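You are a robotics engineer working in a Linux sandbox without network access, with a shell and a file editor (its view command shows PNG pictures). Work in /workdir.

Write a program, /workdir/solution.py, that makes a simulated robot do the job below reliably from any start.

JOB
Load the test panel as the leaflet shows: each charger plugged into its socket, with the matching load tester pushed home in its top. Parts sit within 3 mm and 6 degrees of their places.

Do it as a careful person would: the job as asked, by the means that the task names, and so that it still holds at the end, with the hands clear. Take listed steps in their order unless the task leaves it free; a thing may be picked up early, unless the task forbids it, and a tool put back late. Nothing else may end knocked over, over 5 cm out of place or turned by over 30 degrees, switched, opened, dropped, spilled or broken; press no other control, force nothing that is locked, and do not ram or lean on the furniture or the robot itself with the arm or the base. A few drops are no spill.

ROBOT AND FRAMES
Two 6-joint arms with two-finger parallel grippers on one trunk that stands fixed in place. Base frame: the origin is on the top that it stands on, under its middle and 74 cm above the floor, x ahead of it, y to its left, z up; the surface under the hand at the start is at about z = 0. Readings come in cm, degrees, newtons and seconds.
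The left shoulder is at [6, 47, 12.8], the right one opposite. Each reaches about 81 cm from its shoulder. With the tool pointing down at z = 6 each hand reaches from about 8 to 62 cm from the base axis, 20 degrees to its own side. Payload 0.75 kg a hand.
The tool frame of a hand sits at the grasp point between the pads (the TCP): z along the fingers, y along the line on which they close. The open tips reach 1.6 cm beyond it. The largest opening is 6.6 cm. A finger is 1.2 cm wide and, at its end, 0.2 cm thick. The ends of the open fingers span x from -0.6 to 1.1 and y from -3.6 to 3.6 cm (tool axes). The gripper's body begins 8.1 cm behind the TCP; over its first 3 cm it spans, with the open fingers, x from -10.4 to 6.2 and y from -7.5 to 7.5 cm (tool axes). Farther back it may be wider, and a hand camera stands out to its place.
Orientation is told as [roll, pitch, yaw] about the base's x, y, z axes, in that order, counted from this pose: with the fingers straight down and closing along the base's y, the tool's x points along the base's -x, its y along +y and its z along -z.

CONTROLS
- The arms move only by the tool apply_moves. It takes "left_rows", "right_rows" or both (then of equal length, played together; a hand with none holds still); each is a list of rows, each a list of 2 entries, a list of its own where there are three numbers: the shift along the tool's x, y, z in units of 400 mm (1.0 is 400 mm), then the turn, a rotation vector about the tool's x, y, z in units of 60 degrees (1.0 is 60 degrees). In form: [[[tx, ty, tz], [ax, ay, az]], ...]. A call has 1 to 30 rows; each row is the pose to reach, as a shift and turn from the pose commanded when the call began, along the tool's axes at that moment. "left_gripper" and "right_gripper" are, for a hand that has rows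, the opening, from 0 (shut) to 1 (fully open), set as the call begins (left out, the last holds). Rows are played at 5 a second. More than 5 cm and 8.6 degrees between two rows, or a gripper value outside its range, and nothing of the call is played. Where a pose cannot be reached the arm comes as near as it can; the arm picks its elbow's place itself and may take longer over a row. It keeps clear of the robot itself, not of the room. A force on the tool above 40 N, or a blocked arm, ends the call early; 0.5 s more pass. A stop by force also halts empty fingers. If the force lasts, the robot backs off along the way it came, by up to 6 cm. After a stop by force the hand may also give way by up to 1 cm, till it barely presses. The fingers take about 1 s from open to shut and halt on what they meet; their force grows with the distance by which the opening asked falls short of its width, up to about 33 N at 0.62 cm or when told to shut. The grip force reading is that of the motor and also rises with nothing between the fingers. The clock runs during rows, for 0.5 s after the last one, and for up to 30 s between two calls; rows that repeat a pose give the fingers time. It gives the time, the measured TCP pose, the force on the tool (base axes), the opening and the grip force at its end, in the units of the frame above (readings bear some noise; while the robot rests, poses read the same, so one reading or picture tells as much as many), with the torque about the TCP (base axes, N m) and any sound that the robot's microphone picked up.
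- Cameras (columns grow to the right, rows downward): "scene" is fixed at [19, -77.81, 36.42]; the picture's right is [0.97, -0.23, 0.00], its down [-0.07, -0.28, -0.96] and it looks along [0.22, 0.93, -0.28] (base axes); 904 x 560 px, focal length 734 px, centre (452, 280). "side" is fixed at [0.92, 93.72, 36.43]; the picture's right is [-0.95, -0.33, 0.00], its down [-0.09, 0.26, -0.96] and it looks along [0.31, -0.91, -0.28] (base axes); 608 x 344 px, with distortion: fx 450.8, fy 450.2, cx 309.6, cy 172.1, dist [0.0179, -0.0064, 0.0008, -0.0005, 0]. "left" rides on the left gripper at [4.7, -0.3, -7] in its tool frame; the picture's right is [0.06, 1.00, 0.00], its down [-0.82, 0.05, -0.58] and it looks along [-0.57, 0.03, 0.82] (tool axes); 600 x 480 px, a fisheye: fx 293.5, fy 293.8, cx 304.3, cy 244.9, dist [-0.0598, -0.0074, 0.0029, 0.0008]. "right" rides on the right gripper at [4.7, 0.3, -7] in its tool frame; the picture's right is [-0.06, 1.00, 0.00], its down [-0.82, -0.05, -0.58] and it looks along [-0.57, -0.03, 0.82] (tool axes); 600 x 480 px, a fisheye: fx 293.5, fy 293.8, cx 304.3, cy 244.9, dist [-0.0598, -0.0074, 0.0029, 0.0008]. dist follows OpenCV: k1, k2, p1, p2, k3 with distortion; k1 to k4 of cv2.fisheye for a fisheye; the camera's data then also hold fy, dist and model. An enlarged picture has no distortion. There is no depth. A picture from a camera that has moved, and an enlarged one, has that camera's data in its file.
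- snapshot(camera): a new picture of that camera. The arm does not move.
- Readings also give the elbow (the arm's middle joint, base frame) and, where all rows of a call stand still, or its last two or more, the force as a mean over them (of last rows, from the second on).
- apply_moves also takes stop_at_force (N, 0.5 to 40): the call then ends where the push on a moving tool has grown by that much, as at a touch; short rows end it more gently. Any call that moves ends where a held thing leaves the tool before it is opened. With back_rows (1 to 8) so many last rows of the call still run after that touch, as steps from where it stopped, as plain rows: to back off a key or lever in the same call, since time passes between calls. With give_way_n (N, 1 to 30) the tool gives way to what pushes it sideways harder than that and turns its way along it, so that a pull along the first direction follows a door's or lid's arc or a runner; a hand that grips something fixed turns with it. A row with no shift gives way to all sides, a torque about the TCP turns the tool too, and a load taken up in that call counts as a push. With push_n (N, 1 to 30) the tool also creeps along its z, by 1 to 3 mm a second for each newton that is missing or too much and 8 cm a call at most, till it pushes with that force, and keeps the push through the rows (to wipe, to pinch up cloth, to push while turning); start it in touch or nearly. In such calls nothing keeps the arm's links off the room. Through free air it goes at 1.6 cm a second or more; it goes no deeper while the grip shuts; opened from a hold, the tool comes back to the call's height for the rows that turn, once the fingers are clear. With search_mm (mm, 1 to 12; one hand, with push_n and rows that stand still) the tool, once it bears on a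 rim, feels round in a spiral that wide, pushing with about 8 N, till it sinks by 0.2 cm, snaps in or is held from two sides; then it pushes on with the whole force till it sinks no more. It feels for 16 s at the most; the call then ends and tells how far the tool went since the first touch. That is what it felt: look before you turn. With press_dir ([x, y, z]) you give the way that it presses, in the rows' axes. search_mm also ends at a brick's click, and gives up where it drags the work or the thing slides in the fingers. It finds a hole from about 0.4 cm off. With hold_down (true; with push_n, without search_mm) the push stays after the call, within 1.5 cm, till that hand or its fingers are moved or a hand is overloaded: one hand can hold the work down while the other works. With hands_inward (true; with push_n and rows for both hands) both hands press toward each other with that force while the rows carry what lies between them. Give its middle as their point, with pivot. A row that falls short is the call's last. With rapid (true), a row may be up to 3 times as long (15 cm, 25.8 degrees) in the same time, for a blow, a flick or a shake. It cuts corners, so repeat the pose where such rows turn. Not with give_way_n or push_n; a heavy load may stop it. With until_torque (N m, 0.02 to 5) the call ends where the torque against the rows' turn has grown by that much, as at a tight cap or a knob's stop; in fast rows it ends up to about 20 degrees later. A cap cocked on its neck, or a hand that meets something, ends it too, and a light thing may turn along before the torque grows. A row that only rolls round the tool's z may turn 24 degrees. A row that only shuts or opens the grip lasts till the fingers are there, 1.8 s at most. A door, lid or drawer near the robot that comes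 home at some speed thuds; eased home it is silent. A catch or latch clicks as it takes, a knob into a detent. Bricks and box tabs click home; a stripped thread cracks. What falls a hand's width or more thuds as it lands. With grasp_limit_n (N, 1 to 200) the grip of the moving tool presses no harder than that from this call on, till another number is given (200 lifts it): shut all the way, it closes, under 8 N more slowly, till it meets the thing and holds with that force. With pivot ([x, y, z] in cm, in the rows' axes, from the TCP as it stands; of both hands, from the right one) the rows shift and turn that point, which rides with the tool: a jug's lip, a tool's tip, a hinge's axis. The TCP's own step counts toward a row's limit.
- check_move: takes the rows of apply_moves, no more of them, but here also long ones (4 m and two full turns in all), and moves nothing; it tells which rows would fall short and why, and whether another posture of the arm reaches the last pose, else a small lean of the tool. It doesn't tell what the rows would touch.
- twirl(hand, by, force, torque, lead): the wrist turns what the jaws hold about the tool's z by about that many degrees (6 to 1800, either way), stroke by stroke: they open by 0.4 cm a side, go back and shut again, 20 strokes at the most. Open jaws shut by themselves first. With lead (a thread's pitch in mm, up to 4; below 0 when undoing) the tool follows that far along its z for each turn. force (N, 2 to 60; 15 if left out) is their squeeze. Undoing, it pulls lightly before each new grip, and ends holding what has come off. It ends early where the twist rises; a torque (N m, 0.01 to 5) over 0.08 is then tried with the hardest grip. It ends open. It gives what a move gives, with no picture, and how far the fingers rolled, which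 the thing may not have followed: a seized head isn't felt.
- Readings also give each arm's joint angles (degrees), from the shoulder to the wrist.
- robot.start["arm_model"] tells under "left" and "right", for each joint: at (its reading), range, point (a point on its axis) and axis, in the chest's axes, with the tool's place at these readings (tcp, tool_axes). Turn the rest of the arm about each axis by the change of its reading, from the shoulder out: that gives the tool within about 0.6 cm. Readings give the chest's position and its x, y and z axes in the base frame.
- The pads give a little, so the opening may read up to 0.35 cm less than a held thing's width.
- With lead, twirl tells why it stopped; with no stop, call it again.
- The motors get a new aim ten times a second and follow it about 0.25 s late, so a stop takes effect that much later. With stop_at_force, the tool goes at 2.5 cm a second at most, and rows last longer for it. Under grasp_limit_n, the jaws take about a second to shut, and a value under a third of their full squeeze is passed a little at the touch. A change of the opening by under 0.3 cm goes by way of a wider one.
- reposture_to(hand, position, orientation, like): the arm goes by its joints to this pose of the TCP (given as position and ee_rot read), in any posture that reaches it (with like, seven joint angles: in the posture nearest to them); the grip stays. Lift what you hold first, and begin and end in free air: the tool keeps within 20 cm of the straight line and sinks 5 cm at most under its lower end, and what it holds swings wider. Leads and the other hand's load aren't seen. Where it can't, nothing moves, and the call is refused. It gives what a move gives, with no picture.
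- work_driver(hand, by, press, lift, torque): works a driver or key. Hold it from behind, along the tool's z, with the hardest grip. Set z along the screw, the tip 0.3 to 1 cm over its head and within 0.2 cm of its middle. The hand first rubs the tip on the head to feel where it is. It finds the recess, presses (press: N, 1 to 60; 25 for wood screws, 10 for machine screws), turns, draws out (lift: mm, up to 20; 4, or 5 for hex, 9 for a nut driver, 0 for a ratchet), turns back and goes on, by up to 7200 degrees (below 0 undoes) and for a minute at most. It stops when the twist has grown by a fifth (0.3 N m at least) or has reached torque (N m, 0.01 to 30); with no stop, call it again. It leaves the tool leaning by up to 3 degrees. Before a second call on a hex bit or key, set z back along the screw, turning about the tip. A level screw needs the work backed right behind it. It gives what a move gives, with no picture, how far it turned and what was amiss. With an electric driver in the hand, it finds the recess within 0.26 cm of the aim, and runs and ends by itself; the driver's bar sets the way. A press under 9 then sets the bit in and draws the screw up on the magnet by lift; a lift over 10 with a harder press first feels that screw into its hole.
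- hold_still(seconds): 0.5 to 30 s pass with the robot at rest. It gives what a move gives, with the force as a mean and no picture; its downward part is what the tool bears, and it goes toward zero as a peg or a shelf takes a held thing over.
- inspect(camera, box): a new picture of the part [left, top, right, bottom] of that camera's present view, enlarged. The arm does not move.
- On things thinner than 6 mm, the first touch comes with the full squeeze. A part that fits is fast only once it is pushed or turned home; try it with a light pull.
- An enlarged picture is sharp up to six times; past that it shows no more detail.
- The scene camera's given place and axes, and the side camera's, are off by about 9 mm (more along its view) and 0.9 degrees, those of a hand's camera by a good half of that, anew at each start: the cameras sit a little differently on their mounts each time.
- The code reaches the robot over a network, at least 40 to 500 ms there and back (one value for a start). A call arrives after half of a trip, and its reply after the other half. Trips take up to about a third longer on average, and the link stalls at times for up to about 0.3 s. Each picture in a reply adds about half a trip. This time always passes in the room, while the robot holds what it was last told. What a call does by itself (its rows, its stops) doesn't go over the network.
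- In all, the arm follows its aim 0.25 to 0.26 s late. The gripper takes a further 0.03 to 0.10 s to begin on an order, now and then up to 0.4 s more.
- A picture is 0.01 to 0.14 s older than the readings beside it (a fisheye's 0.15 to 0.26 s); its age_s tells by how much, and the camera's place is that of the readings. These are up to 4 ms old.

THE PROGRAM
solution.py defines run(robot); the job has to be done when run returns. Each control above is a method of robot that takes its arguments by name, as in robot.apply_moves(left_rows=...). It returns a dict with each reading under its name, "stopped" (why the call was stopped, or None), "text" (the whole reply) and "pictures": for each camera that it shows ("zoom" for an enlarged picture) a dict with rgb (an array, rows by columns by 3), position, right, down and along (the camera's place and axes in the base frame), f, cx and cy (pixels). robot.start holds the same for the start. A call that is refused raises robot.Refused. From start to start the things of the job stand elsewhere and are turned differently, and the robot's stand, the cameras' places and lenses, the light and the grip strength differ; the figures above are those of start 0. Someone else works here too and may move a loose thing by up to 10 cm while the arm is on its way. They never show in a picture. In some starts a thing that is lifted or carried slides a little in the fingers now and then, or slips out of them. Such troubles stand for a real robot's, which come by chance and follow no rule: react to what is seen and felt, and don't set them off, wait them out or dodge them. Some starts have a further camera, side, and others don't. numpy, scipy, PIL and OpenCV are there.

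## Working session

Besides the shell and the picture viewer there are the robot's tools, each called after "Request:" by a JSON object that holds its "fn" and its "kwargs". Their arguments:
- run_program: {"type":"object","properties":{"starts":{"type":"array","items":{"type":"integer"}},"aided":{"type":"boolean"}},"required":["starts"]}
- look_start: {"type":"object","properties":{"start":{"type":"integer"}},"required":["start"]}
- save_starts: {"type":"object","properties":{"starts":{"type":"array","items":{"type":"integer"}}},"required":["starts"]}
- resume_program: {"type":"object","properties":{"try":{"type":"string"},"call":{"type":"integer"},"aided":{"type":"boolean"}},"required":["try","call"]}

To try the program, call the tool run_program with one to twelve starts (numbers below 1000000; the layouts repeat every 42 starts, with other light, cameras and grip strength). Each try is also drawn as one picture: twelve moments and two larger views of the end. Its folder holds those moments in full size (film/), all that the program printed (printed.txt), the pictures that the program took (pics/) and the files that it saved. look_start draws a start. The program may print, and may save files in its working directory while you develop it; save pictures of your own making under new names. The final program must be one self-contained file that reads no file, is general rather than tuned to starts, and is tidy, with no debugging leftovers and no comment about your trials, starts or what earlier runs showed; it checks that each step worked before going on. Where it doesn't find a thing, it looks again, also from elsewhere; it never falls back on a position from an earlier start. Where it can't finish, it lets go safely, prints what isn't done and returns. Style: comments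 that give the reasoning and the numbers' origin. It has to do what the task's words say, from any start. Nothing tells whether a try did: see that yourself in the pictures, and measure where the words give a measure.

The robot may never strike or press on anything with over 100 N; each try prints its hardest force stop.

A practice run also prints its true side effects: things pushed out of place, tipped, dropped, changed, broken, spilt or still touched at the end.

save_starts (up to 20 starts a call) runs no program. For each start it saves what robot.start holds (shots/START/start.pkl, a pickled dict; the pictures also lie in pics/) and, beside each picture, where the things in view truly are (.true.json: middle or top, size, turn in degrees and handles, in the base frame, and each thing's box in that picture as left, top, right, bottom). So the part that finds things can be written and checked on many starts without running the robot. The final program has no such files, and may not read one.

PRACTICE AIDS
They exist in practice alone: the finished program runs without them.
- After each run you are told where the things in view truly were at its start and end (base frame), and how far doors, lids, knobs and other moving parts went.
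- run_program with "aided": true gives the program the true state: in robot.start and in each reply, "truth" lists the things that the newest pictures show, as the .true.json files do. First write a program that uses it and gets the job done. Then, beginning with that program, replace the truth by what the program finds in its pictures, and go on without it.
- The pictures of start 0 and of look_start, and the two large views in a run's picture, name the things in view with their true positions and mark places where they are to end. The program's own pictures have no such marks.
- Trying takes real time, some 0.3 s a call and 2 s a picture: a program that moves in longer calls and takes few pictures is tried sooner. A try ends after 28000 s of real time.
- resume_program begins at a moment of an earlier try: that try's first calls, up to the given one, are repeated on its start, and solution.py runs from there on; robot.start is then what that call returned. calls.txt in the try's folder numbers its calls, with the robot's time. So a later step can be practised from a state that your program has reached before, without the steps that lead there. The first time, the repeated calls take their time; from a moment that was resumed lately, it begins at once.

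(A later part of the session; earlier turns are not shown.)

```bash
cd /workdir; cat src/60_finding.py src/70_looking.py
```

```text
# ---------------------------------------------------------------- finding things in pictures

BENCH_LOW, BENCH_HIGH = np.array([0.0, -58.0]), np.array([72.0, 62.0])  # what the arms can reach of it


def level_grid(low, high, height, cell):
    xs, ys = (np.arange(a, b, cell) for a, b in zip(low, high))
    return np.stack(np.meshgrid(xs, ys, [height], indexing="ij"), -1)[:, :, 0]


def lay_on(picture, points):
    """The picture's colours at an array of points, and whether it shows each."""
    return picture.sample(picture.project(points)), picture.shows(points.reshape(-1, 3)).reshape(points.shape[:-1])


def peaks(scores, count, spacing):
    """Indices of the highest local maxima."""
    tops = np.argwhere(scores == ndimage.maximum_filter(scores, spacing))
    found = []
    for top in tops[np.argsort(-scores[tuple(tops.T)])]:
        if all(np.any(np.abs(top - other) > np.divide(spacing, 2)) for other in found):
            found.append(top)
        if len(found) == count:
            break
    return [tuple(top) for top in found]


def guess_panel(picture):
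    """Likely poses of the panel: where six discs, brighter than all their surroundings, make its pattern."""
    cell = 0.5
    grid = level_grid(BENCH_LOW, BENCH_HIGH, PANEL_HEIGHT, cell)
    colours, seen = lay_on(picture, grid)
    level = ndimage.uniform_filter(tint(colours)[1], 2)
    around = np.max([np.roll(level, np.rint(3.6 * way[:2] / cell).astype(int), (0, 1))
                     for way in spin(Z, np.arange(0, 360, 45))[:, :3, 0]], 0)
    disc = ndimage.maximum_filter(np.clip(ndimage.uniform_filter(level, 7) - around, 0, 0.2) * seen, 3)
    yaws = np.arange(-40, 41, 4)
    scores = np.stack([sum(np.roll(disc, -np.rint(socket[:2] / cell).astype(int), (0, 1))
                           for socket in apply(spin(Z, yaw), SOCKETS)) for yaw in yaws], -1)
    scores = ndimage.gaussian_filter(scores, 1)
    return [pose(turn(yaws[k] * Z), grid[i, j]) for i, j, k in peaks(scores, 3, (12, 12, 41))]


def find_furniture(pictures, model, solids):
    """The pose of a piece of furniture: where its outline best parts its paint from other colours."""
    cell = 0.8
    grid = level_grid(BENCH_LOW, BENCH_HIGH, model.level, cell)
    painted, count = np.zeros((2,) + grid.shape[:2])
    for picture in pictures:
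        colours, seen = lay_on(picture, grid)
        painted += model.paint(colours) * seen
        count += seen
    share = painted / (count + 0.5) * np.all([solid.clearance(grid) > 0 for solid in solids], 0)
    patch = level_grid((-28, -28), (28.1, 28.1), 0, cell)
    yaws = np.arange(-45, 46, 3)
    scores = []
    for yaw in yaws:
        inside, outside = model.pattern(*np.moveaxis(patch @ turn(yaw * Z), -1, 0)[:2])
        scores.append(cv2.filter2D(share, -1, inside / inside.sum() - outside / outside.sum()))
    scores = np.stack(scores, -1)
    (i, j, k), = peaks(scores, 1, 3)
    guess = pose(turn(yaws[k] * Z), grid[i, j] * (1, 1, 0))
    views = [picture.among(solids, guess[:3, 3], 30) for picture in pictures]
    return max((fit(views, model, guess @ spin(Z, yaw), guess, [1, 1, 0.05, 0.05, 0.05, 3], [1.0, 0.5, 0.25], guess)
                for yaw in (-3, 0, 3)), key=Fit.evidence)


def read_plan(picture, expected):
    """For each socket its charger's and its tester's colour as the leaflet's drawing has them, if it is clear."""
    found = max((fit([picture], PlanModel(), expected @ shift(x, y, 0), expected, [1, 1, 0.6, 1.5, 1.5, 1.5],
                     [1, 0.6, 0.3, 0.15]) for x in (-1, 0, 1) for y in (-1, 0, 1)), key=Fit.evidence)

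    def colour_at(points):
        return np.median(lay_on(picture, apply(found.frame, points))[0], 0)
    gain = 210 / colour_at(np.outer(np.arange(-4, 5), X) - 6.6 * Y)  # by the bare paper beside the drawing
    # A tester is drawn in the middle of its socket, and its charger shows 0.75 cm to either side.
    spots = {"charger": corners((-0.3, -0.75, 0), (0.3, 0.75, 0)), "tester": np.zeros((1, 3))}
    layout = []
    for socket in SOCKETS:
        layout.append({})
        for kind, offsets in spots.items():
            colour = gain * colour_at(socket * PlanModel.SCALE + offsets)
            names = [name for name, model in MODELS.items() if model.kind == kind and PAINTS[name](colour) > 0.5]
            if len(names) != 1 or found.support < 0.6:
                return None
            layout[-1][kind] = MODELS[names[0]]
    return layout


class Sight:
    """A picture sorted into paints, leaving out what the known things hide or could be taken for."""

    STEP = 4  # pixels to a cell of the coarse maps

    def __init__(self, picture, bench, without=()):
        self.picture, self.maps, self.solids, self.props = picture, {}, bench.solids(without), bench.props(without)
        columns, rows = (np.arange(0, size, self.STEP) for size in picture.size)
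        pixels = np.stack(np.meshgrid(columns, rows), -1).astype(float)
        far = picture.eye + 200 * picture.rays(pixels)
        self.depth = np.full(pixels.shape[:2], 200, np.float32)

        def clear_of(solids):
            depth = np.min([200 * solid.entry(picture.eye, far, 0.25) for solid in solids], 0)
            np.minimum(self.depth, depth, out=self.depth)
            return depth > 200
        clear = picture.frames(pixels) & clear_of(picture.blockers + [bench.furniture["leaflet"]])
        self.usable = dict.fromkeys(PAINTS, clear)
        on_panel = apply(inverse(bench.calibration.panel()), picture.on_level(pixels, PANEL_HEIGHT))[..., :2]
        discs = norm(on_panel[..., None, :] - np.array(SOCKETS)[:, :2]).min(-1) < DISC_RADIUS + 0.3
        sides = ~clear_of([bench.panel_solid()]) & np.any(np.abs(on_panel) > PANEL_HALF - 0.3, -1)
        self.usable["white"] = clear & ~discs
        self.usable["black"] = clear & ~sides & clear_of(bench.robot + [bench.furniture[name] for name in ("tray", "rack")])
        for part in bench.parts:
            if part not in without:
                self.usable[part.model.colour] = self.usable[part.model.colour] & clear_of(part.solids())

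    def rate(self, points, colours, blur=0.1):
        """For each colour, how much each point shows it and how far the picture can tell; the blur is in cm."""
        picture = self.picture
        pixels, distances = picture.project(points), norm(points - picture.eye)
        blur = max(round(blur * picture.focal[0] / distances.mean()), 0.7)
        in_front = picture.sample(pixels / self.STEP, self.depth) > distances - 0.5
        for colour in colours:
            if colour not in self.maps:
                usable = cv2.warpAffine(self.usable[colour].astype(np.float32), self.STEP * np.eye(2, 3), picture.size)
                self.maps[colour] = np.dstack([usable * PAINTS[colour](picture.rgb), usable]).astype(np.float16)
            if (colour, blur) not in self.maps:
                self.maps[colour, blur] = cv2.GaussianBlur(self.maps[colour].astype(np.float32), (0, 0), blur)
        return np.array([np.moveaxis(picture.sample(pixels, self.maps[colour, blur]), -1, 0) * in_front
                         for colour in colours])


def likely_places(sights, bench, colours):
    """For each colour, places that show it from every side, the likeliest first.

    Only places close enough above the bench or a thing for a part to lie there are tried.
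    """
    grid = np.stack([level_grid(BENCH_LOW, BENCH_HIGH, height, 0.7) for height in np.arange(0.7, 13, 1.1)], 2)
    points = grid.reshape(-1, 1, 3)
    possible = np.minimum(least_clearance(points, bench.props(), 4), points[:, 0, 2] + 1) < 4
    possible &= least_clearance(points, bench.robot + [bench.furniture["wall"]], 2) > 1
    places = []
    for painted, known in sum(sight.rate(points[possible, 0], colours) for sight in sights):
        share = np.zeros(len(points))
        share[possible] = (painted / (known + 0.7)) ** 3
        share = ndimage.gaussian_filter(share.reshape(grid.shape[:3]), (1, 1, 0.6), mode="constant")
        places.append([grid[top] for top in peaks(share, 5, (9, 9, 9)) if share[top] > 0.03])
    return places


def silhouette(sights, model, frames, place):
    """For a pose or a stack of poses, the painted and the whole area that the body covers in the pictures."""
    points = apply(frames, model.skin)
    patches = model.patches @ np.swapaxes(frames[..., :3, :3], -1, -2)
    total = 0
    for sight in sights:
        ways = (sight.picture.eye - points) / norm(sight.picture.eye - place)
        area = np.maximum(dot(patches, ways), 0) / norm(ways) ** 3
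        total = total + np.sum(area * sight.rate(points, [model.colour], 0.14 * model.half[1])[0], -1)
    return total


def varied(sights, place, colour, count):
    """Up to so many of the sights that show a place, the nearest first and from differing sides."""
    block = place + corners((-1.5, -1.5, 0), (1.5, 1.5, 1.5))
    worth = np.array([sight.rate(block, [colour])[0, 1].mean() for sight in sights])
    ways = np.array([sight.picture.eye - place for sight in sights])
    worth = worth * (worth > 0.3) / norm(ways)
    chosen = []
    while len(chosen) < count and worth.max() > 0:
        chosen.append(sights[np.argmax(worth)])
        worth = worth * np.minimum(angle_between(ways, ways[np.argmax(worth)]) / 40, 1).round(2)
    return chosen


def climb(sights, model, frames, freedom):
    """Let poses climb to their best silhouettes, by shifts and turns in the base's axes. The best come first."""
    place = frames[0, :3, 3]
    for size, share in ((1, 1), (1, 1), (0.7, 0.6), (0.6, 0.6), (0.5, 0.7), (0.4, 1), (0.3, 1)):
        steps = (size * np.diag(np.repeat([0.6, 16], 3)))[freedom]
        nudges = from_twist(np.vstack([steps[:1] * 0, steps, -steps]))
        tried = pose(nudges[:, :3, :3] @ frames[:, None, :3, :3], frames[:, None, :3, 3] + nudges[:, :3, 3])
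        painted, whole = silhouette(sights, model, tried, place)
        scores = painted - 0.4 * whole
        up, down = np.split(scores[:, 1:] - scores[:, :1], 2, 1)
        step = 0.8 * np.clip((up - down) / np.maximum(-2 * (up + down), 1e-3), -1, 1) @ steps  # a parabola's top
        frames = pose(turn(step[:, 3:]) @ frames[:, :3, :3], frames[:, :3, 3] + step[:, :3])
        frames = frames[np.argsort(-scores.max(1))[:max(3, int(share * len(frames)))]]
    return frames


def resting_guesses(sights, model, place):
    """The best silhouette for each way that a box can rest: upright, flat and on its edge."""
    return [climb(sights, model, moved(spin(Z, np.arange(0, 180, 22.5)) @ rest, place), [0, 1, 2, 5])[0]
            for rest in (pose(), spin(Y, 90), spin(X, 90))]


def leaning_guesses(sights, model, place, resting):
    """The three best silhouettes among leaning poses that differ from the resting ones."""
    leaning = spin(Z, np.arange(0, 360, 30))[:, None] @ np.array([spin(Y, 45), spin(X, 45), spin(X, 45) @ spin(Y, 90)])
    guesses = []
    for frame in climb(sights, model, np.concatenate([resting, moved(leaning.reshape(-1, 4, 4), place)]), range(6)):
        if all(np.abs(np.diag(frame.T @ other)[:3]).min() < 0.98 for other in resting + guesses):
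            guesses.append(frame)
    return guesses[:3]


def unrest(model, frame, props):
    """By how much, beyond the fit's own error, a part would float, or sink into the bench or the panel."""
    body, points = apply(frame, model.body.points), apply(frame, np.concatenate([model.points, model.skin]))
    floats = min(points[:, 2].min(), least_clearance(points[None], props, 5)[0])
    sinks = -min(points[:, 2].min(), props[0].clearance(body).min())
    return max(floats - 0.4, sinks - 0.4, 0)


class Find:
    """Where a part seems to be.

    `merit` is the edges' support, cut down if the outline is not filled with the part's paint: parts
    reach 0.5 to 0.85. `lead` is how much better the edges bear out this pose than any with the stem
    pointing another way; shadows and print have next to none.
    """

    def __init__(self, frame, merit=0.0, lead=0.0):
        self.frame, self.merit, self.lead = frame, merit, lead

    def sure(self):
        return self.merit > 0.48 and self.lead > 1.0


def locate(sights, model, place, hint=None):
    """The best pose of a part near a place, however it lies.

    The hint is tried first, then resting poses, then leaning ones, till one fits well. The edges decide
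    among them: they tell the width from the height and the stem's end from the other.
    """
    sights = varied(sights, place, model.colour, 6)
    if len(sights) < 2:
        return Find(shift(*place), 0.3)  # too little seen to say either way
    views, fits = [sight.picture.among(sight.solids, place, 6) for sight in sights], []

    def settle(guesses):
        """Fit from each guess, and tell the best fit so far."""
        for guess in guesses:
            found = fit(views, model, guess, guess, [1, 1, 1, 15, 15, 15], [0.6, 0.45, 0.3])
            fits.append((found.evidence() - 3 * unrest(model, found.frame, sights[0].props), found))
        fits.sort(key=lambda pair: -pair[0])
        return fits[0][1]
    if hint is None or settle([hint]).support < 0.68:
        resting = resting_guesses(sights, model, place)
        if settle(resting + [resting[1] @ spin(X, 90)]).support < 0.68:
            settle(leaning_guesses(sights, model, place, resting))
            settle([found.frame @ spin(X, 180) for _, found in fits[:3]])
    settle(fits[0][1].frame @ spin(X, [90, 180, 270]))
    best = settle([fits[0][1].frame])
    rival = max([score for score, found in fits if angle_between(found.frame[:3, 2], best.frame[:3, 2]) > 30] + [0])
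    painted, whole = silhouette(sights, model, best.frame, place)
    return Find(best.frame, best.support * min(painted / (whole + 5) / 0.62, 1), fits[0][0] - rival)


# ---------------------------------------------------------------- looking round

def direction(azimuth, elevation):
    return turn(azimuth * Z) @ turn(-elevation * Y) @ X


class Scout:
    """Takes the hand cameras to good places and keeps the bench's model up to date."""

    def __init__(self, arms, bench):
        self.arms, self.bench, self.calibration = arms, bench, bench.calibration
        self.pictures = []  # the wide views of the survey
        self.calibrated = False

    def go_to_see(self, target, way, distance, arms=None, **wishes):
        """Bring the better placed camera to where it sees the target. Returns that arm, if there is one."""
        options = []
        for arm in arms or self.arms:
            posture, miss = arm.vantage(target, way, distance, **wishes)
            if posture is not None:
                options.append((miss + norm(target - arm.chain.shoulder) / 30, arm.hand, arm, posture))
        if not options:
            return None
        _, _, arm, posture = min(options)
        arm.other.park()
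        arm.travel(posture, rest=3)  # the rest lets the arm and the late picture come to a stand
        return arm

    def sight_panel(self, picture):
        """Fit the panel in a picture and calibrate by it. Tells whether that was possible."""
        calibration, pivot = self.calibration, pose(place=picture.tool[:3, 3])
        expected = calibration.panel()
        view = picture.among(self.bench.solids(), expected[:3, 3], 18)
        view.blockers = [solid for solid in view.blockers if solid.clearance(apply(expected, [-Z]))[0] > 0]
        found = Fit(expected)
        if calibration.knows_panel:
            found = fit([view], PanelModel(), expected, pivot, [1, 1, 1, 2, 2, 2], [0.8, 0.4, 0.2, 0.1])
        if found.support < 0.72 and self.bench.floor == Bench.UNSEEN:
            spread = [3, 3, 3, 5, 5, 5]
            rough = max((fit([picture], PanelModel(False), guess, pivot, spread, [1.5, 1, 0.5])
                         for guess in guess_panel(picture)), key=lambda result: result.support * result.count)
            found = fit([picture], PanelModel(), rough.frame, pivot, spread, [0.4, 0.2, 0.1])
        if found.support < 0.65 or found.count < (120 if calibration.knows_panel else 380):
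            return False
        if not calibration.knows_panel:
            calibration.values[-3:] = *found.frame[:2, 3], heading(found.frame[:3, 0])
            calibration.knows_panel = True
        learnt = picture.arm.learn(picture, found, pivot)
        picture.arm.place(picture)
        return learnt

    def wide_view(self, target, way, distance, arms=None, **wishes):
        """Add a view to the survey. Tells whether it also served to calibrate the arm."""
        arm = self.go_to_see(target, way, distance, arms, **wishes)
        if arm is None:
            return False
        self.pictures.append(arm.look())
        return self.sight_panel(self.pictures[-1])

    def calibrate(self):
        """Find the panel and learn from it how each arm and camera is off."""
        for arm in self.arms:
            if not arm.find_mount(arm.picture(arm.robot.start["pictures"][arm.hand])):
                arm.grip(OPEN)
                arm.find_mount(arm.look())
            arm.slide(arm.chain.forward(arm.raised(arm.joints, max(34 - arm.tool[2, 3], 1))), pace=3.0)
        for arm in self.arms:
            for x, y in ((27, 0), (30, 18), (18, 8), (42, 5), (30, -15)):
                if not self.calibration.knows_panel:
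                    self.wide_view(np.array([x, y * arm.side, 5]), direction(90 * arm.side, 65), 42, [arm])
            if not self.calibration.knows_panel:
                continue
            # Views from differing sides and with the wrist rolled far both ways tell the joints' offsets apart.
            views = ((90, 55, 0), (140, 50, 100), (60, 60, -80), (110, 80, -130), (170, 50, 30),
                     (100, 45, 130), (70, 70, 60), (130, 65, -40))
            good = 0
            for azimuth, elevation, roll in views:
                if good < 5:
                    good += self.wide_view(self.calibration.panel()[:3, 3], direction(azimuth * arm.side, elevation),
                                           38, [arm], roll=roll)
            if good < 3:
                raise Setback(f"the {arm.hand} camera does not make out the panel")
        if not self.calibration.knows_panel:
            raise Setback("the panel is not to be seen")
        self.balance()
        self.calibrated = True

    def sweep(self, slant=0):
        """Wide views that cover the bench from above, and the panel and what flanks it from the sides."""
        for x, y in ((14, -25), (42, -25), (46, 0), (48, 22), (46, 46), (28, 50), (18, 32), (12, 12)):
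            self.wide_view(np.array([x, y, 0.0]), direction(60 * slant + 4 * y, 88 - 12 * slant), 42)
        for y, azimuth in ((20, 170), (0, 90), (-22, -160), (-26, -50)):
            self.wide_view(apply(self.calibration.panel(), (4, y, 0)), direction(azimuth + 25 * slant, 58), 34)

    def balance(self):
        """Scale each camera's colours so that the panel's top has its usual blue-grey."""
        points = apply(self.calibration.panel(), np.outer(np.arange(-11, 12), Y))
        for arm in self.arms:
            own = [picture for picture in self.pictures if picture.arm is arm]
            colours = [colours[seen] for colours, seen in (lay_on(picture, points) for picture in own)]
            if own:
                arm.gain = arm.gain * PANEL_COLOUR / np.median(np.concatenate(colours), 0)
            for picture in own:
                arm.place(picture)

    def find_furniture(self):
        """Put the leaflet, the tray and the rack into the bench's model. Tells whether all were clear."""
        bench, solids, clear = self.bench, self.bench.robot + [self.bench.panel_solid()], True
        for model in FURNITURE:
            found = find_furniture(self.pictures, model, solids)
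            clear &= found.support > 0.5  # they reach 0.67 and more
            if found.support > 0.5 or model.name not in bench.furniture:
                bench.furniture[model.name] = model.solid.at(found.frame)
                if model.name == "leaflet":  # its foot reaches back to the wall's pipes
                    bench.leaflet, bench.furniture["wall"] = found.frame, wall_at(found.frame[0, 3] + 15)
            solids.append(bench.furniture[model.name])
        return clear

    def find_parts(self, wanted):
        """Find the loose parts anew; `wanted` lists their models. Tells whether all were found."""
        bench, doubts = self.bench, []
        bench.parts = [part for part in bench.parts if part.socket is not None]
        sights = [Sight(picture, bench) for picture in self.pictures]
        models = list(dict.fromkeys(wanted))

        def missing(model):
            return wanted.count(model) - sum(part.model is model and part.socket is None for part in bench.parts)

        def is_new(found, model):
            return all(norm(part.place - found.frame[:3, 3]) > model.half[0] for part in bench.parts)
        for model, places in zip(models, likely_places(sights, bench, [model.colour for model in models])):
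            for place in places:
                if missing(model) > 0:
                    found = locate(sights, model, place)
                    if found.sure() and is_new(found, model):
                        bench.parts.append(Part(model, found.frame))
                    else:
                        doubts.append((found.merit, len(doubts), Part(model, found.frame)))
        for merit, _, part in sorted(doubts, reverse=True):
            if merit > 0.2 and missing(part.model) > 0:
                found = self.look_closely(part)
                if found.merit > 0.45 and is_new(found, part.model):
                    bench.parts.append(Part(part.model, found.frame))
        return not any(missing(model) > 0 for model in wanted)

    def look_closely(self, part):
        """Take enlarged views of a part from several sides till its pose is beyond doubt."""
        nearest = min(self.arms, key=lambda arm: norm(arm.chain.shoulder - part.place))
        azimuth = heading(nearest.chain.shoulder - part.place)
        sights, found = [], Find(part.frame)
        for swing, elevation in ((50, 55), (-50, 55), (180, 75), (110, 50), (-110, 50)):
            arm = self.go_to_see(part.place, direction(azimuth + swing, elevation), 24, without=[part])
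            if arm is not None:
                sights.append(Sight(arm.look(part.place, 15), self.bench, without=[part]))
            if arm is not None and len(sights) > 1:
                found = locate(sights, part.model, part.place, part.frame)
                if found.merit < 0.25 or found.sure():
                    break
        return found

    def glance(self, arm, part):
        """The part's pose by one picture from where the arm is, or None if it is not there."""
        sight = Sight(arm.look(part.place, 12), self.bench, without=[part])
        # One picture tells little about depth and tilt, so those stay much as they were.
        found = fit([sight.picture.among(sight.solids, part.place, 6)], part.model, part.frame, shift(*part.place),
                    [0.4, 0.4, 0.06, 0.7, 0.7, 2], [0.7, 0.45, 0.25, 0.15])
        painted, whole = silhouette([sight], part.model, found.frame, part.place)
        if found.support < 0.3 or painted < 0.45 * whole - 1:
            return None
        return found.frame if found.support > 0.5 else part.frame

    def read_leaflet(self):
        """For each socket, the models of the charger and of the tester that belong there."""
        plan = self.bench.leaflet @ PlanModel.ON_LEAFLET
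        for azimuth, elevation in ((180, 45), (215, 45), (150, 55), (180, 70)):
            arm = self.go_to_see(plan[:3, 3], self.bench.leaflet[:3, :3] @ direction(azimuth, elevation), 27)
            layout = arm and read_plan(arm.look(plan[:3, 3], 22), plan)
            if layout:
                return layout
        raise Setback("the leaflet cannot be read")
```

```bash
cd /workdir; cat src/80_planning.py src/85_handling.py
```

```text
# ---------------------------------------------------------------- choosing grasps
# Choices are weighed by costs: 1 is a slight drawback, and 4 is as bad as handling the part once more.

PAD = np.array([0.3, 0, 0.7])  # the middle of the pads in the tool's frame
HALF_TURNS = spin(Z, [0, 180])  # a part looks and fits the same either way round
LEAST_ROOM = 0.85  # leaves the fingers 0.25 cm and the rest of the hand 0.85 cm
LIFT, BACK_OFF = 4.0, 5.0


def backed_off(tools, distance=BACK_OFF):
    """Fingers come and go half way between their own direction and the vertical."""
    return moved(tools, distance * unit(Z - tools[..., :3, 2]))


class Grasps:
    """Ways to grip a part: the tool's poses in the part's frame, widths gripped, openings before, and costs."""

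    def __init__(self, rows):
        self.frames, self.widths, self.openings, self.costs = map(np.array, zip(*rows))


def grasp_row(model, closing, coming, pad, shallow, play, cost):
    """The fingers come from one direction and close along another, with the pads short of a point in the body."""
    width = 2 * model.half @ np.abs(closing)
    return pose(axes_from(-coming, closing), pad) @ shift(*-PAD - shallow * Z), width, width + play, cost


def usual_grasps(model):
    """Across the width or the thickness, from the top end or tilted from it.

    The pads go a little above the body's middle; other spots, and shallower holds that keep the tips
    off the bench, cost something.
    """
    spots = ((0.5, 0, 0), (0.5, 0.35, 0.15), (0.5, 0.7, 0.8), (1.3, 0.2, 0.5))
    return Grasps(grasp_row(model, closing, turn(closing * tilt) @ Z, height * Z, shallow, 1.2, cost)
                  for closing in (X, -X, Y, -Y) for tilt in range(-126, 127, 6) for height, shallow, cost in spots)


def cramped_grasps(part):
    """For a part that lies against something: steep, shallow, with little play, near its ends or end to end."""
    model, up, rows = part.model, part.frame[2, :3], []
    for closing in np.concatenate([np.eye(3), -np.eye(3)]):
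        steep = unit(up - closing * (closing @ up))
        for tilt in (0, -15, 15, -30, 30) if abs(closing @ up) < 0.75 else ():
            coming = turn(closing * tilt) @ steep
            for height, depth in itertools.product((0, -0.9, 0.9, -1.7, 1.7), (0.9, 0.3)):
                to_surface = np.min((model.half - height * Z * np.sign(coming)) / np.maximum(np.abs(coming), 1e-6))
                # End to end, a fingertip just fits between a charger's pins.
                if not closing[2] or (model.kind == "charger" and height == tilt == 0 and depth < 0.5):
                    rows += [grasp_row(model, closing, coming, height * Z, max(to_surface - depth, 0), play,
                                       4.5 - depth - 2 * play + abs(height) / 2) for play in (1.2, 0.6)]
    return Grasps(rows)


class Site:
    """What each grasp costs an arm at one spot, where it has a choice between a few variants of each.

    The joints' reserve is rated at once. The room round the hand is dear to work out, so that is added
    only for grasps that are in the running.
    """

    def __init__(self, arm, grasps, tools, solids, extra=0.0):
        self.arm, self.grasps, self.tools, self.solids = arm, grasps, tools, solids
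        self.costs, self.checked = np.full(tools.shape[:2], np.inf), np.zeros(tools.shape[1], bool)
        sensible = (tools[..., 2, 2] < -0.15) & (np.abs(tools[..., 2, 1]) < 0.8)  # the fingers point downward
        some = tools[sensible]
        reserve = arm.reserve(arm.chain.solve(np.array([some, moved(some, LIFT * Z), backed_off(some)]))).min(0)
        self.costs[sensible] = np.where(reserve > 1, 12 / (np.abs(reserve) + 4), np.inf)
        self.costs += extra

    def check(self, indices):
        indices = indices[~self.checked[indices]]
        self.checked[indices] = True
        for opening in np.unique(self.grasps.openings[indices]):
            chosen = indices[self.grasps.openings[indices] == opening]
            variants, columns = np.nonzero(np.isfinite(self.costs[:, chosen]))
            tools = self.tools[variants, chosen[columns]]
            if len(tools):
                postures = self.arm.chain.solve(np.concatenate([tools, backed_off(tools)]))
                room = self.arm.room(postures, self.solids, opening, limit=2.2).reshape(2, -1).min(0)
                tightness = 1.5 * np.maximum(2 - room, 0) ** 2
                self.costs[variants, chosen[columns]] += np.where(room > LEAST_ROOM, tightness, np.inf)

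    def variant(self, index):
        return np.argmin(self.costs[:, index])


class Carry:
    """The cheapest grasp that serves an arm at all the given sites."""

    def __init__(self, *sites):
        self.sites, self.arm, self.grasps = sites, sites[0].arm, sites[0].grasps
        self.index, self.cost = None, self.totals().min()  # only a lower bound so far

    def totals(self):
        return self.grasps.costs + sum(site.costs.min(0) for site in self.sites)

    def settle(self):
        while True:
            totals = self.totals()
            order = np.argsort(totals)[:25]
            self.index, self.cost = order[0], totals[order[0]]
            if np.isinf(self.cost) or all(site.checked[self.index] for site in self.sites):
                return self
            for site in self.sites:
                site.check(order[np.isfinite(self.totals()[order])])

    @property
    def grasp(self):
        return self.grasps.frames[self.index]

    @property
    def width(self):
        return self.grasps.widths[self.index]

    @property
    def opening(self):
        return self.grasps.openings[self.index]

    def tool(self, site):
        """The tool's pose at the first site (0) or the last (-1)."""
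        return self.sites[site].tools[self.sites[site].variant(self.index), self.index]

    @property
    def goal(self):
        """Where the part ends."""
        return self.tool(-1) @ inverse(self.grasp)


def cheapest(carries):
    best = min(carries, key=lambda carry: carry.cost).settle()
    return min([best] + [carry.settle() for carry in carries if carry.cost < best.cost], key=lambda carry: carry.cost)


class Planner:
    """Works out which hand takes a part, how, and whether it has to lay it down on the way."""

    REGRIP = 4.0

    def __init__(self, arms, bench):
        self.arms, self.bench = arms, bench
        self.grasps = {model: usual_grasps(model) for model in MODELS.values()}
        self.failed = []  # the arm and tool pose of each carry that went wrong; ones like them cost more

    def pick_site(self, arm, part, grasps=None):
        """Beside something tall the hand may lean out of square; the part turns square as the fingers shut."""
        grasps, skews = grasps or self.grasps[part.model], np.array([0, -8, 8, -15, 15])
        tools = part.frame @ grasps.frames @ (shift(*PAD) @ spin(X, skews) @ shift(*-PAD))[:, None]
        extra = np.abs(skews)[:, None] / 5
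        for failed_arm, failed_tool in self.failed:
            distance, angle = apart(tools, failed_tool)
            extra = extra + (failed_arm is arm) * (distance < 2.5) * np.maximum(2 - angle / 20, 0)
        return Site(arm, grasps, tools, self.bench.solids([part]), extra)

    def rest_site(self, arm, part, frame, grasps=None):
        grasps = grasps or self.grasps[part.model]
        return Site(arm, grasps, (frame @ HALF_TURNS)[:, None] @ grasps.frames, self.bench.solids([part]))

    def seat_site(self, arm, part, seat, grasps=None):
        """A slanted hand bends under its push, most of all where it slants across the arm's own plane."""
        site = self.rest_site(arm, part, seat, grasps)
        fingers, across = site.tools[..., :3, 2], unit(np.cross(seat[:3, 3] - arm.chain.shoulder, Z))
        site.costs += (angle_between(fingers, -Z) / 32) ** 2 + 2 * (fingers @ across) ** 2
        return site

    def rests(self, part):
        """Poses in which the part can be laid down: on a free socket, or on free bench that both arms reach."""
        panel, solids = self.bench.calibration.panel(), self.bench.solids([part])
        spots = level_grid((10, -20), (46, 40), 0, 2).reshape(-1, 3)
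        local = apply(inverse(panel), spots)
        off_cable = (local[:, 0] < 0) | (local[:, 1] > 8)  # the panel's cable runs back and to the right
        spots = spots[off_cable & (least_clearance(spots[:, None] + Z, solids, 6) > 5.5)]
        places = []
        for spot in sorted(spots, key=lambda spot: abs(spot[1]) + 0.3 * spot[0]):
            if len(places) < 4 and all(norm(spot - other) > 7 for other in places):
                places.append(spot)
        taken = [other.place for other in self.bench.parts if other is not part]
        places += [socket for socket in apply(panel, SOCKETS) if all(norm(socket - other) > 6 for other in taken)]
        return [moved(spin(Z, yaw) @ rest, place + height * Z) for place in places for yaw in range(0, 360, 45)
                for rest, height in ((spin(Y, 90), part.model.half[0]), (spin(X, 90), part.model.half[1]))]

    def direct(self, part, seat):
        return cheapest([Carry(self.pick_site(arm, part), self.seat_site(arm, part, seat)) for arm in self.arms])

    def by_way_of_rest(self, part, seat, firsts, limit=np.inf):
        """The first leg of the cheapest way with a rest, if that costs less than the limit.

        `firsts` are the sites where the part can be had. Rests are tried in the order of their lower bounds.
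        """
        seats = [self.seat_site(arm, part, seat) for arm in self.arms]
        options = []
        for frame in self.rests(part):
            there = [Carry(site, self.rest_site(site.arm, part, frame, site.grasps)) for site in firsts]
            if min(carry.cost for carry in there) < limit:
                onward = [Carry(self.rest_site(site.arm, part, frame), site) for site in seats]
                options.append((sum(min(carry.cost for carry in leg) for leg in (there, onward)), there, onward))
        best, feasible = None, 0
        for bound, there, onward in sorted(options, key=lambda option: option[0]):
            if bound >= limit or feasible == 8:
                break
            first = cheapest(there)
            cost = first.cost + (cheapest(onward).cost if first.cost < limit else 0)
            feasible += np.isfinite(cost)
            if cost < limit:
                best, limit = first, cost
        return best

    def held(self, arm):
        """The grasp that an arm has now."""
        return Grasps([(inverse(arm.hold), arm.gap, arm.gap + 1.2, 0)])

    def aim(self, arm, frame):
        """The tool's pose that brings the held part to a pose, one way round or the other."""
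        carry = Carry(self.rest_site(arm, arm.part, frame, self.held(arm))).settle()
        if np.isinf(carry.cost):
            raise Setback(f"the {arm.part} has slid too far in the fingers")
        return carry.tool(0)

    def way_out(self, arm, seat):
        """Where to lay down a held part that cannot be seated as it is held."""
        here = Site(arm, self.held(arm), arm.tool[None, None], [])
        here.costs[:], here.checked[:] = 0, True
        carry = self.by_way_of_rest(arm.part, seat, [here])
        return carry.goal if carry else arm.part.frame

    def plan(self, part, seat):
        """The next carry for a part on its way to its seat, and whether it ends there."""
        direct = self.direct(part, seat)
        if direct.cost > self.REGRIP + 3:  # two carries cost at least 3 between them
            picks = [Carry(self.pick_site(arm, part)).settle() for arm in self.arms]
            if min(carry.cost for carry in picks) > 4:
                picks += [Carry(self.pick_site(arm, part, cramped_grasps(part))).settle() for arm in self.arms]
            picks = [carry.sites[0] for carry in picks if np.isfinite(carry.cost)]
            first = picks and self.by_way_of_rest(part, seat, picks, direct.cost - self.REGRIP)
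            if first:
                return first, False
        return (direct, True) if np.isfinite(direct.cost) else (None, False)


# ---------------------------------------------------------------- handling parts

def misfit(frame, seat):
    """The distance and the angle between a part and its seat, whichever way round it is."""
    distances, angles = apart(frame, seat @ HALF_TURNS)
    return distances[0], angles.min()


def started(model, frame, seat):
    """Whether a part stands with its stem some way into its hole."""
    offset = frame[:3, 3] - seat[:3, 3]
    return norm(offset[:2]) < 0.8 and offset[2] < model.stem - 0.4 and misfit(frame, seat)[1] < 15


class Handler:
    """Picks parts up, lays them down and pushes them home."""

    # Chargers snap home at 20 to 27 N and testers below 15 N; the robot pushes with 30 N at most.
    FORCES = {"charger": (26, 30), "tester": (16, 24)}

    def __init__(self, scout, planner):
        self.scout, self.planner, self.bench = scout, planner, scout.bench

    def widest(self, arm, tool, part, opening):
        """The fingers open up to 1 cm wider than they must, where that brings them no nearer to anything."""
        openings = np.minimum(opening + np.array([0, 0.5, 1]), OPEN)
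        posture, solids = arm.chain.solve(tool[None]), self.bench.solids([part])
        rooms = [arm.room(posture, solids, gap, limit=1.5)[0] for gap in openings]
        return max(gap for gap, room in zip(openings, rooms) if room > min(rooms[0], 1.5) - 0.05)

    def withdraw(self, arm, opening):
        arm.part = None
        arm.grip(opening)
        arm.slide(backed_off(arm.tool), 1.2)

    def pick(self, part, carry):
        """Grip a part where it lies."""
        arm, tool = carry.arm, carry.tool(0)
        opening = self.widest(arm, tool, part, carry.opening)
        arm.other.park()
        arm.grip(opening)
        arm.travel(arm.chain.solve(backed_off(tool)), rest=3)
        # Someone may have moved it meanwhile; this last look also takes out what the calibration misses here.
        frame = self.scout.glance(arm, part)
        if frame is None:
            raise Setback(f"the {part} is no longer where it was")
        tool, part.frame = frame @ inverse(part.frame) @ tool, frame
        try:
            # Each of the shrinking steps works off what the last one left.
            for distance in (3.5, 2, 0.8, 0):
                if arm.slide(backed_off(tool, distance), 0.4) > 0.8:
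                    raise Setback(f"the fingers met something on their way to the {part}")
            place = (inverse(arm.tool) @ tool @ inverse(carry.grasp))[:3, 3]
            arm.grip(0)
            if not -0.45 < arm.gap - carry.width < 0.3:  # the pads give by up to 0.35 cm
                raise Setback(f"the fingers did not close on the {part} as planned")
        except Setback:
            self.withdraw(arm, opening)
            raise
        # Closing has centred the part between the pads and turned it square.
        arm.part, arm.hold, arm.heard = part, pose(carry.grasp[:3, :3].T, place * (1, 0, 1)), ""

    def see_load(self, arm):
        """Measure how the part sits in the fingers. Between flat pads it can only slide and turn in their plane."""
        model = arm.part.model
        picture = arm.look(arm.load[:3, 3], 10)
        picture.blockers = finger_solids(picture.tool, picture.gap)
        pads = picture.tool @ shift(*PAD)

        def settle(x, z, angle):
            guess = pads @ shift(x, 0, z) @ spin(Y, angle) @ shift(*-PAD) @ arm.hold
            return fit([picture], model, guess, pads, [0.6, 0.1, 0.6, 2.5, 10, 3], [0.5, 0.3, 0.18, 0.1])
        found = settle(0, 0, 0)
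        if found.support < 0.6:
            slips = itertools.product((-0.8, 0, 0.8), (0, 0.8), (-24, -8, 8, 24))
            found = max([found] + [settle(*slip) for slip in slips], key=Fit.evidence)
        if found.support > 0.4:
            arm.hold = inverse(picture.tool) @ found.frame

    def bring(self, arm, frame, rises):
        """Bring the held part over a pose and lower it to each of the heights in turn."""
        for _ in range(3):
            planned = self.planner.aim(arm, frame)
            arm.travel(arm.chain.solve(moved(planned, rises[0] * Z)), rest=3)
            self.see_load(arm)
            self.scout.sight_panel(arm.look())
            tool = self.planner.aim(arm, frame)
            distance, angle = apart(tool, planned)
            if distance < 1 and angle < 8:
                for rise in rises[1:-1]:
                    arm.slide(moved(tool, rise * Z), 0.3)
                arm.slide(moved(tool, rises[-1] * Z))  # this one may end in touch
                return
        raise Setback(f"the {arm.part} keeps sliding in the fingers")

    def lift(self, arm):
        arm.slide(moved(arm.tool, LIFT * Z), 1.0)
        if arm.gap < 0.7:
            raise Setback(f"the {arm.part} slipped out")

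    def release(self, arm):
        arm.part.frame = arm.load
        self.withdraw(arm, self.widest(arm, arm.tool, arm.part, arm.gap + 1.3))

    def lay_down(self, arm, frame):
        self.bring(arm, frame, (4, 1.6, 0.5, -0.1))
        self.release(arm)

    def push(self, arm, force, rocking=0, **options):
        """Push the held part straight down, rocking it about its foot if asked. Tells whether it has snapped home."""
        foot = arm.aim @ arm.hold @ shift(0, 0, -arm.part.model.half[2])
        turns = np.repeat([0 * X, X, -X, Y, -Y, 0 * X], 3, 0) * rocking if rocking else np.zeros((5, 3))
        aims = foot @ pose(turn(turns)) @ inverse(foot) @ arm.aim
        arm.play(aims, push_n=force, press_dir=(-arm.aim[2, :3]).tolist(), **options)
        return arm.heard.rfind("snap") > arm.heard.rfind("pop")

    def insert(self, arm, seat):
        """Push the held part into its seat and let go. Tells whether it snapped home."""
        part, snapped = arm.part, False
        first, last = self.FORCES[part.model.kind]
        for search in (4, 6, 8):
            if not started(part.model, arm.load, seat):
                self.lift(arm)
                self.bring(arm, seat, part.model.stem + np.array([2.5, 1.4, 0.7, 0.22]))
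                snapped = self.push(arm, first, search_mm=search)
                if not snapped:  # the hand may have sunk only because the part slid in it
                    self.see_load(arm)
            if snapped or started(part.model, arm.load, seat):
                snapped = snapped or self.push(arm, last) or self.push(arm, last, rocking=2)
                self.release(arm)
                return snapped
        raise Setback(f"the {part} does not find its hole")
```

```bash
cd /workdir; cat src/90_job.py; cat dev/trace.py dev/build.py dev/sum.py
```

```text
# ---------------------------------------------------------------- the job

# The leaflet's four steps, by socket index. Within a step the order is free: chargers end with the
# socket that both arms reach best, as it serves as a rest till then; testers start far from the rack,
# so that the slanted hand never has to pass over one.
STEPS = (("charger", (2, 1, 0)), ("charger", (5, 4, 3)), ("tester", (0, 1, 2)), ("tester", (3, 4, 5)))
SEAT_HEIGHT = {"charger": 2.5, "tester": 7.6}  # of the body's middle over the panel


class Job:
    PATIENCE = 20  # setbacks before it gives up

    def __init__(self, robot):
        self.robot, senses = robot, dict(robot.start)
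        self.bench = Bench(Calibration(), [Chain(robot.start, hand).shoulder for hand in HANDS])
        self.arms = [Arm(robot, hand, self.bench, senses) for hand in HANDS]
        self.arms[0].other, self.arms[1].other = self.arms[::-1]
        self.scout, self.planner = Scout(self.arms, self.bench), Planner(self.arms, self.bench)
        self.handler = Handler(self.scout, self.planner)
        self.layout, self.up_to_date, self.seat_in_work = None, False, None
        self.slants = itertools.cycle((0, 1, -1, 2))

    def seat(self, kind, socket):
        return self.bench.calibration.panel() @ shift(*SOCKETS[socket] + SEAT_HEIGHT[kind] * Z)

    def open_steps(self):
        """The steps that are not done, each with its sockets that are not."""
        done = {(part.model.kind, part.socket) for part in self.bench.parts}
        steps = [(kind, [socket for socket in sockets if (kind, socket) not in done]) for kind, sockets in STEPS]
        return [(kind, sockets) for kind, sockets in steps if sockets]

    def survey(self):
        """Look over the whole bench, each time from other sides, and once more if something is unclear."""
        if self.layout is not None:
            self.scout.pictures.clear()  # things may have moved since
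        for last in (False, True):
            self.scout.sweep(next(self.slants))
            if self.scout.find_furniture() or self.layout is not None or last:
                self.bench.floor = 0
                self.layout = self.layout or self.scout.read_leaflet()
                wanted = [self.layout[socket][kind] for kind, sockets in self.open_steps() for socket in sockets]
                if self.scout.find_parts(wanted):
                    break
        self.up_to_date = True

    def choose(self, kind, sockets):
        """The next socket and the part for it. A part that is on the panel already goes first."""
        panel = self.bench.panel_solid()
        options = [(socket, part) for socket in sockets for part in self.bench.parts
                   if part.socket is None and part.model is self.layout[socket][kind]]

        def rank(option):
            socket, part = option
            on_panel = panel.clearance(part.place * (1, 1, 0) + Z) < 0
            return part.failures // 2, not on_panel, sockets.index(socket)
        if not options:
            self.up_to_date = False
            raise Setback(f"a {kind} is missing")
        options = [option for option in options if rank(option) == min(map(rank, options))]
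        return min(options, key=lambda option: self.planner.direct(option[1], self.seat(kind, option[0])).cost)

    def advance(self, part, socket):
        """Carry a part to its seat, or to a rest from which it can get there."""
        seat = self.seat_in_work = self.seat(part.model.kind, socket)
        found = self.scout.look_closely(part)
        if found.merit < 0.42:
            self.up_to_date = False
            raise Setback(f"the {part} is not where it was")
        part.frame = found.frame
        carry, to_seat = self.planner.plan(part, seat)
        if carry is None:
            part.failures += 1
            raise Setback(f"no hand can get at the {part}")
        pushed_before = started(part.model, part.frame, seat)
        try:
            self.handler.pick(part, carry)
            if not to_seat:
                self.handler.lift(carry.arm)
                self.handler.lay_down(carry.arm, carry.goal)
                return
            part.snapped = self.handler.insert(carry.arm, seat)
        except Setback:
            self.planner.failed.append((carry.arm, carry.tool(0)))
            raise
        # A snap can be missed, so a part also counts that looks home after a second grip and the hardest push.
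        if not (part.snapped or pushed_before) or not self.is_home(part, seat, carry.arm):
            raise Setback(f"the {part} is not home yet")
        part.socket = socket

    def is_home(self, part, seat, arm):
        """Whether the pictures show the part within the job's 3 mm and 6 degrees of its seat."""
        part.frame = min(seat @ HALF_TURNS, key=lambda frame: apart(frame, part.frame)[1])
        frame = self.scout.glance(arm, part)
        if frame is None or np.any(np.greater(misfit(frame, seat), (0.3, 6))):
            frame = self.scout.look_closely(part).frame
        if np.any(np.greater(misfit(frame, seat), (0.3, 6))):
            part.frame = frame
            return False
        return True

    def free_hands(self):
        """After a setback, lay down what a hand still holds."""
        for arm in self.arms:
            if arm.part is not None:
                arm.wait(1.0)  # time for the fingers to shut if the part has left them
                if arm.gap < 0.7:
                    self.bench.parts.remove(arm.part)
                    arm.part, self.up_to_date = None, False
                    arm.slide(arm.chain.forward(arm.raised(arm.joints, 4)))
                else:
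                    self.handler.see_load(arm)
                    self.handler.lay_down(arm, self.planner.way_out(arm, self.seat_in_work))

    def work(self):
        setbacks = 0
        while self.open_steps() and setbacks < self.PATIENCE:
            part = None
            try:
                self.free_hands()
                if not self.scout.calibrated:
                    self.scout.calibrate()
                if not self.up_to_date:
                    self.survey()
                socket, part = self.choose(*self.open_steps()[0])
                self.advance(part, socket)
            except (Setback, self.robot.Refused) as trouble:
                print(f"Setback: {trouble}")
                setbacks += 1
                if part is not None:
                    part.failures += 1

    def finish(self):
        """Leave the hands empty and clear, and say what is left undone."""
        for arm in self.arms:
            try:
                self.free_hands()
                arm.park()
            except (Setback, self.robot.Refused) as trouble:
                print(f"The {arm.hand} arm stays where it is: {trouble}")
        for kind, sockets in self.open_steps():
            print(f"Not done: the {kind} at socket {', '.join(str(socket + 1) for socket in sorted(sockets))}")
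        if not self.open_steps():
            print("The panel is loaded.")


def run(robot):
    job = Job(robot)
    job.work()
    job.finish()


# ---- development tracing
import builtins, os, pickle, sys, time
sys.path.insert(0, '/workdir/dev')
from harness import Tape
cv2.setNumThreads(1)
np.set_printoptions(precision=2, suppress=True, linewidth=170)
_S = {}
def print(*a):
    builtins.print(f"[{_S['robot'].n} t={_S['job'].arms[0].senses['time_s']:.0f}]", *a, file=_S['log'], flush=True)
def _wrap(cls, name):
    def deco(after):
        old = getattr(cls, name)
        def new(*a, **k): return after(old, *a, **k)
        setattr(cls, name, new)
    return deco
_fits = []
_fit = fit
def fit(*a, **k):
    r = _fit(*a, **k); _fits.append(r); del _fits[:-60]; return r
_sil = silhouette
def silhouette(*a):
    r = _S['sil'] = _sil(*a); return r
@_wrap(Scout, 'find_parts')
def _(old, s, w):
    r = old(s, w); print('parts', r, round(s.calibration.misfit), [f"{p.model.colour[:3]}{p.place.round(1)}" for p in s.bench.parts if p.socket is None and (p.model.kind == 'charger' or abs(p.place[2] - 4.2) > .4)]); return r
@_wrap(Scout, 'look_closely')
def _(old, s, p):
    n = _S['robot'].n; r = old(s, p); print(' close', p, r.frame[:3, 3], 'z', r.frame[:3, 2], 'moved', np.array(misfit(r.frame, p.frame)), f'merit {r.merit:.2f} lead {r.lead:.1f} from {n}'); return r
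@_wrap(Scout, 'glance')
def _(old, s, a, p):
    r = old(s, a, p); f = _fits[-1]; print(' glance', f'sup {f.support:.2f} n {f.count} cover', _S['sil'], f.frame[:3, 3] - p.place, f'{apart(f.frame, p.frame)[1]:.1f}', 'NONE' if r is None else ''); return r
@_wrap(Planner, 'plan')
def _(old, s, p, seat):
    c, d = old(s, p, seat)
    if c: print('PLAN', p, c.arm.hand, 'seat' if d else 'rest', c.goal[:3, 3].round(1), f'cost {c.cost:.1f} w {c.width:.1f} tilt {angle_between(c.tool(0)[:3, 2], -Z):.0f}>{angle_between(c.tool(-1)[:3, 2], -Z):.0f} cam {"under" if c.tool(-1)[2, 0] < 0 else "top"} skew {c.sites[0].variant(c.index)}')
    return c, d
@_wrap(Handler, 'pick')
def _(old, s, p, c):
    old(s, p, c); print(' picked gap', c.arm.gap, 'off', c.arm.hold[:3, 3] - inverse(c.grasp)[:3, 3])
@_wrap(Handler, 'see_load')
def _(old, s, a):
    h = a.hold; _fits.clear(); old(s, a); f = max(_fits, key=Fit.evidence); d = to_twist(shift(*-PAD) @ a.hold @ inverse(h) @ shift(*PAD))
    print(' load', f'sup {_fits[0].support:.2f}/{f.support:.2f} n {f.count}', d[:3], d[3:].round(1))
@_wrap(Handler, 'push')
def _(old, s, a, force, rocking=0, **o):
    seat = _S['job'].seat_in_work
    def off(): T = a.load; G = min(seat @ HALF_TURNS, key=lambda g: apart(g, T)[1]); return np.r_[T[:3, 3] - G[:3, 3]], Rotation.from_matrix(T[:3, :3] @ G[:3, :3].T).as_rotvec(degrees=True).round(1)
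    b = off(); t = a.senses['time_s']; r = old(s, a, force, rocking, **o)
    print(' PUSH', force, 'rock' if rocking else o.get('search_mm', 'plain'), 'SNAP' if r else 'no', 'from', *b, 'to', *off(), f"{a.senses['time_s'] - t:.0f}s"); return r
@_wrap(Arm, 'slide')
def _(old, a, target, tolerance=np.inf, **o):
    n = _S['robot'].n; r = old(a, target, tolerance, **o); k = _S['robot'].n - n
    if r > 0.45 and tolerance < 1 or k > 2: print(f'  slide miss {r:.2f} after {k}', a.tool[:3, 3] - target[:3, 3], a.reading('force'))
    return r
@_wrap(Arm, 'play')
def _(old, a, aims, **o):
    r = old(a, aims, **o)
    if r and 'sank and' not in r: print('  stop:', r[:150])
    if a.senses['text'].count('heard') and 'push_n' not in o: print('  heard', a.senses.get('heard'))
    return r
def run(robot):
    _S['log'] = open('log.txt', 'w'); robot = _S['robot'] = robot if isinstance(robot, Tape) else Tape(robot)
    job = _S['job'] = Job(robot)
    try:
        job.work(); job.finish()
    except Exception:
        import traceback; print(traceback.format_exc())
    print('cpu', round(time.process_time()), 'panel', job.bench.calibration.values[-3:])
import glob,sys
s=''.join(open(f).read() for f in sorted(glob.glob('/workdir/src/*.py')))
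if 'dev' in sys.argv: s+=open('/workdir/dev/trace.py').read()
compile(s,'solution.py','exec'); open('/workdir/solution.py','w').write(s); print(s.count('\n'),'lines')
import sys,re,glob
for d in sorted(glob.glob(f'/workdir/runs/{sys.argv[1]}*')):
    print('==',d.split('/')[-1]); cur=''
    for l in open(d+'/log.txt'):
        l=l.rstrip(); m=re.match(r'\[(\d+) t=\d+\] +(.*)',l)
        if not m: print(l); continue
        n,t=m[1],m[2]
        if t.startswith('PLAN'):
            if cur: print(cur)
            w=t.split(); g=re.search(r'cost (\S+) w (\S+) tilt (\S+) cam (\w)',t); cur=f'{n} {w[1][:3]} {w[2][0]} {w[3][0].upper()} {w[4]} c{g[1]} w{g[2]} {g[3]}{g[4]}'
        elif t.startswith('PUSH'):
            w=t.split(); z=re.findall(r'\[([^\]]*)\]',t); cur+=f" | {w[2]}:{'S' if w[3]=='SNAP' else 'no'} {z[2].split()[2]} {w[-1]}"
        elif t.startswith('close'):
            g=re.search(r'moved \[ *(\S+) +(\S+) *\] merit (\S+) lead (\S+)',t)
            if float(g[3])<.5 or float(g[4])<1 or float(g[1])>.7: cur+=f' | close! {t[6:12]} {g[1]} {g[2]} m{g[3]} l{g[4]}'
        elif t.startswith('glance'):
            if 'NONE' in t or float(t.split()[2])<.5: cur+=' | glance '+t.split()[2]+(' NONE' if 'NONE' in t else '')
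        elif t.startswith('load'):
            z=re.findall(r'\[([^\]]*)\]',t); a=[abs(float(x)) for x in z[0].split()]; b=[abs(float(x)) for x in z[1].split()]
            if max(a)>.5 or max(b)>6 or float(t.split()[2].split('/')[1])<.5: cur+=f' | load {t.split()[2]} {max(a)} {max(b)}'
        elif t.startswith('picked'): pass
        elif t.startswith('slide'): cur+=f' | miss {t.split()[2]}/{t.split()[4]}'
        elif t.startswith('parts'): print(cur+'\n'*bool(cur)+n,t[:14]); cur=''
        else: cur+=f' | {n} '+t[:130]
    print(cur)
```

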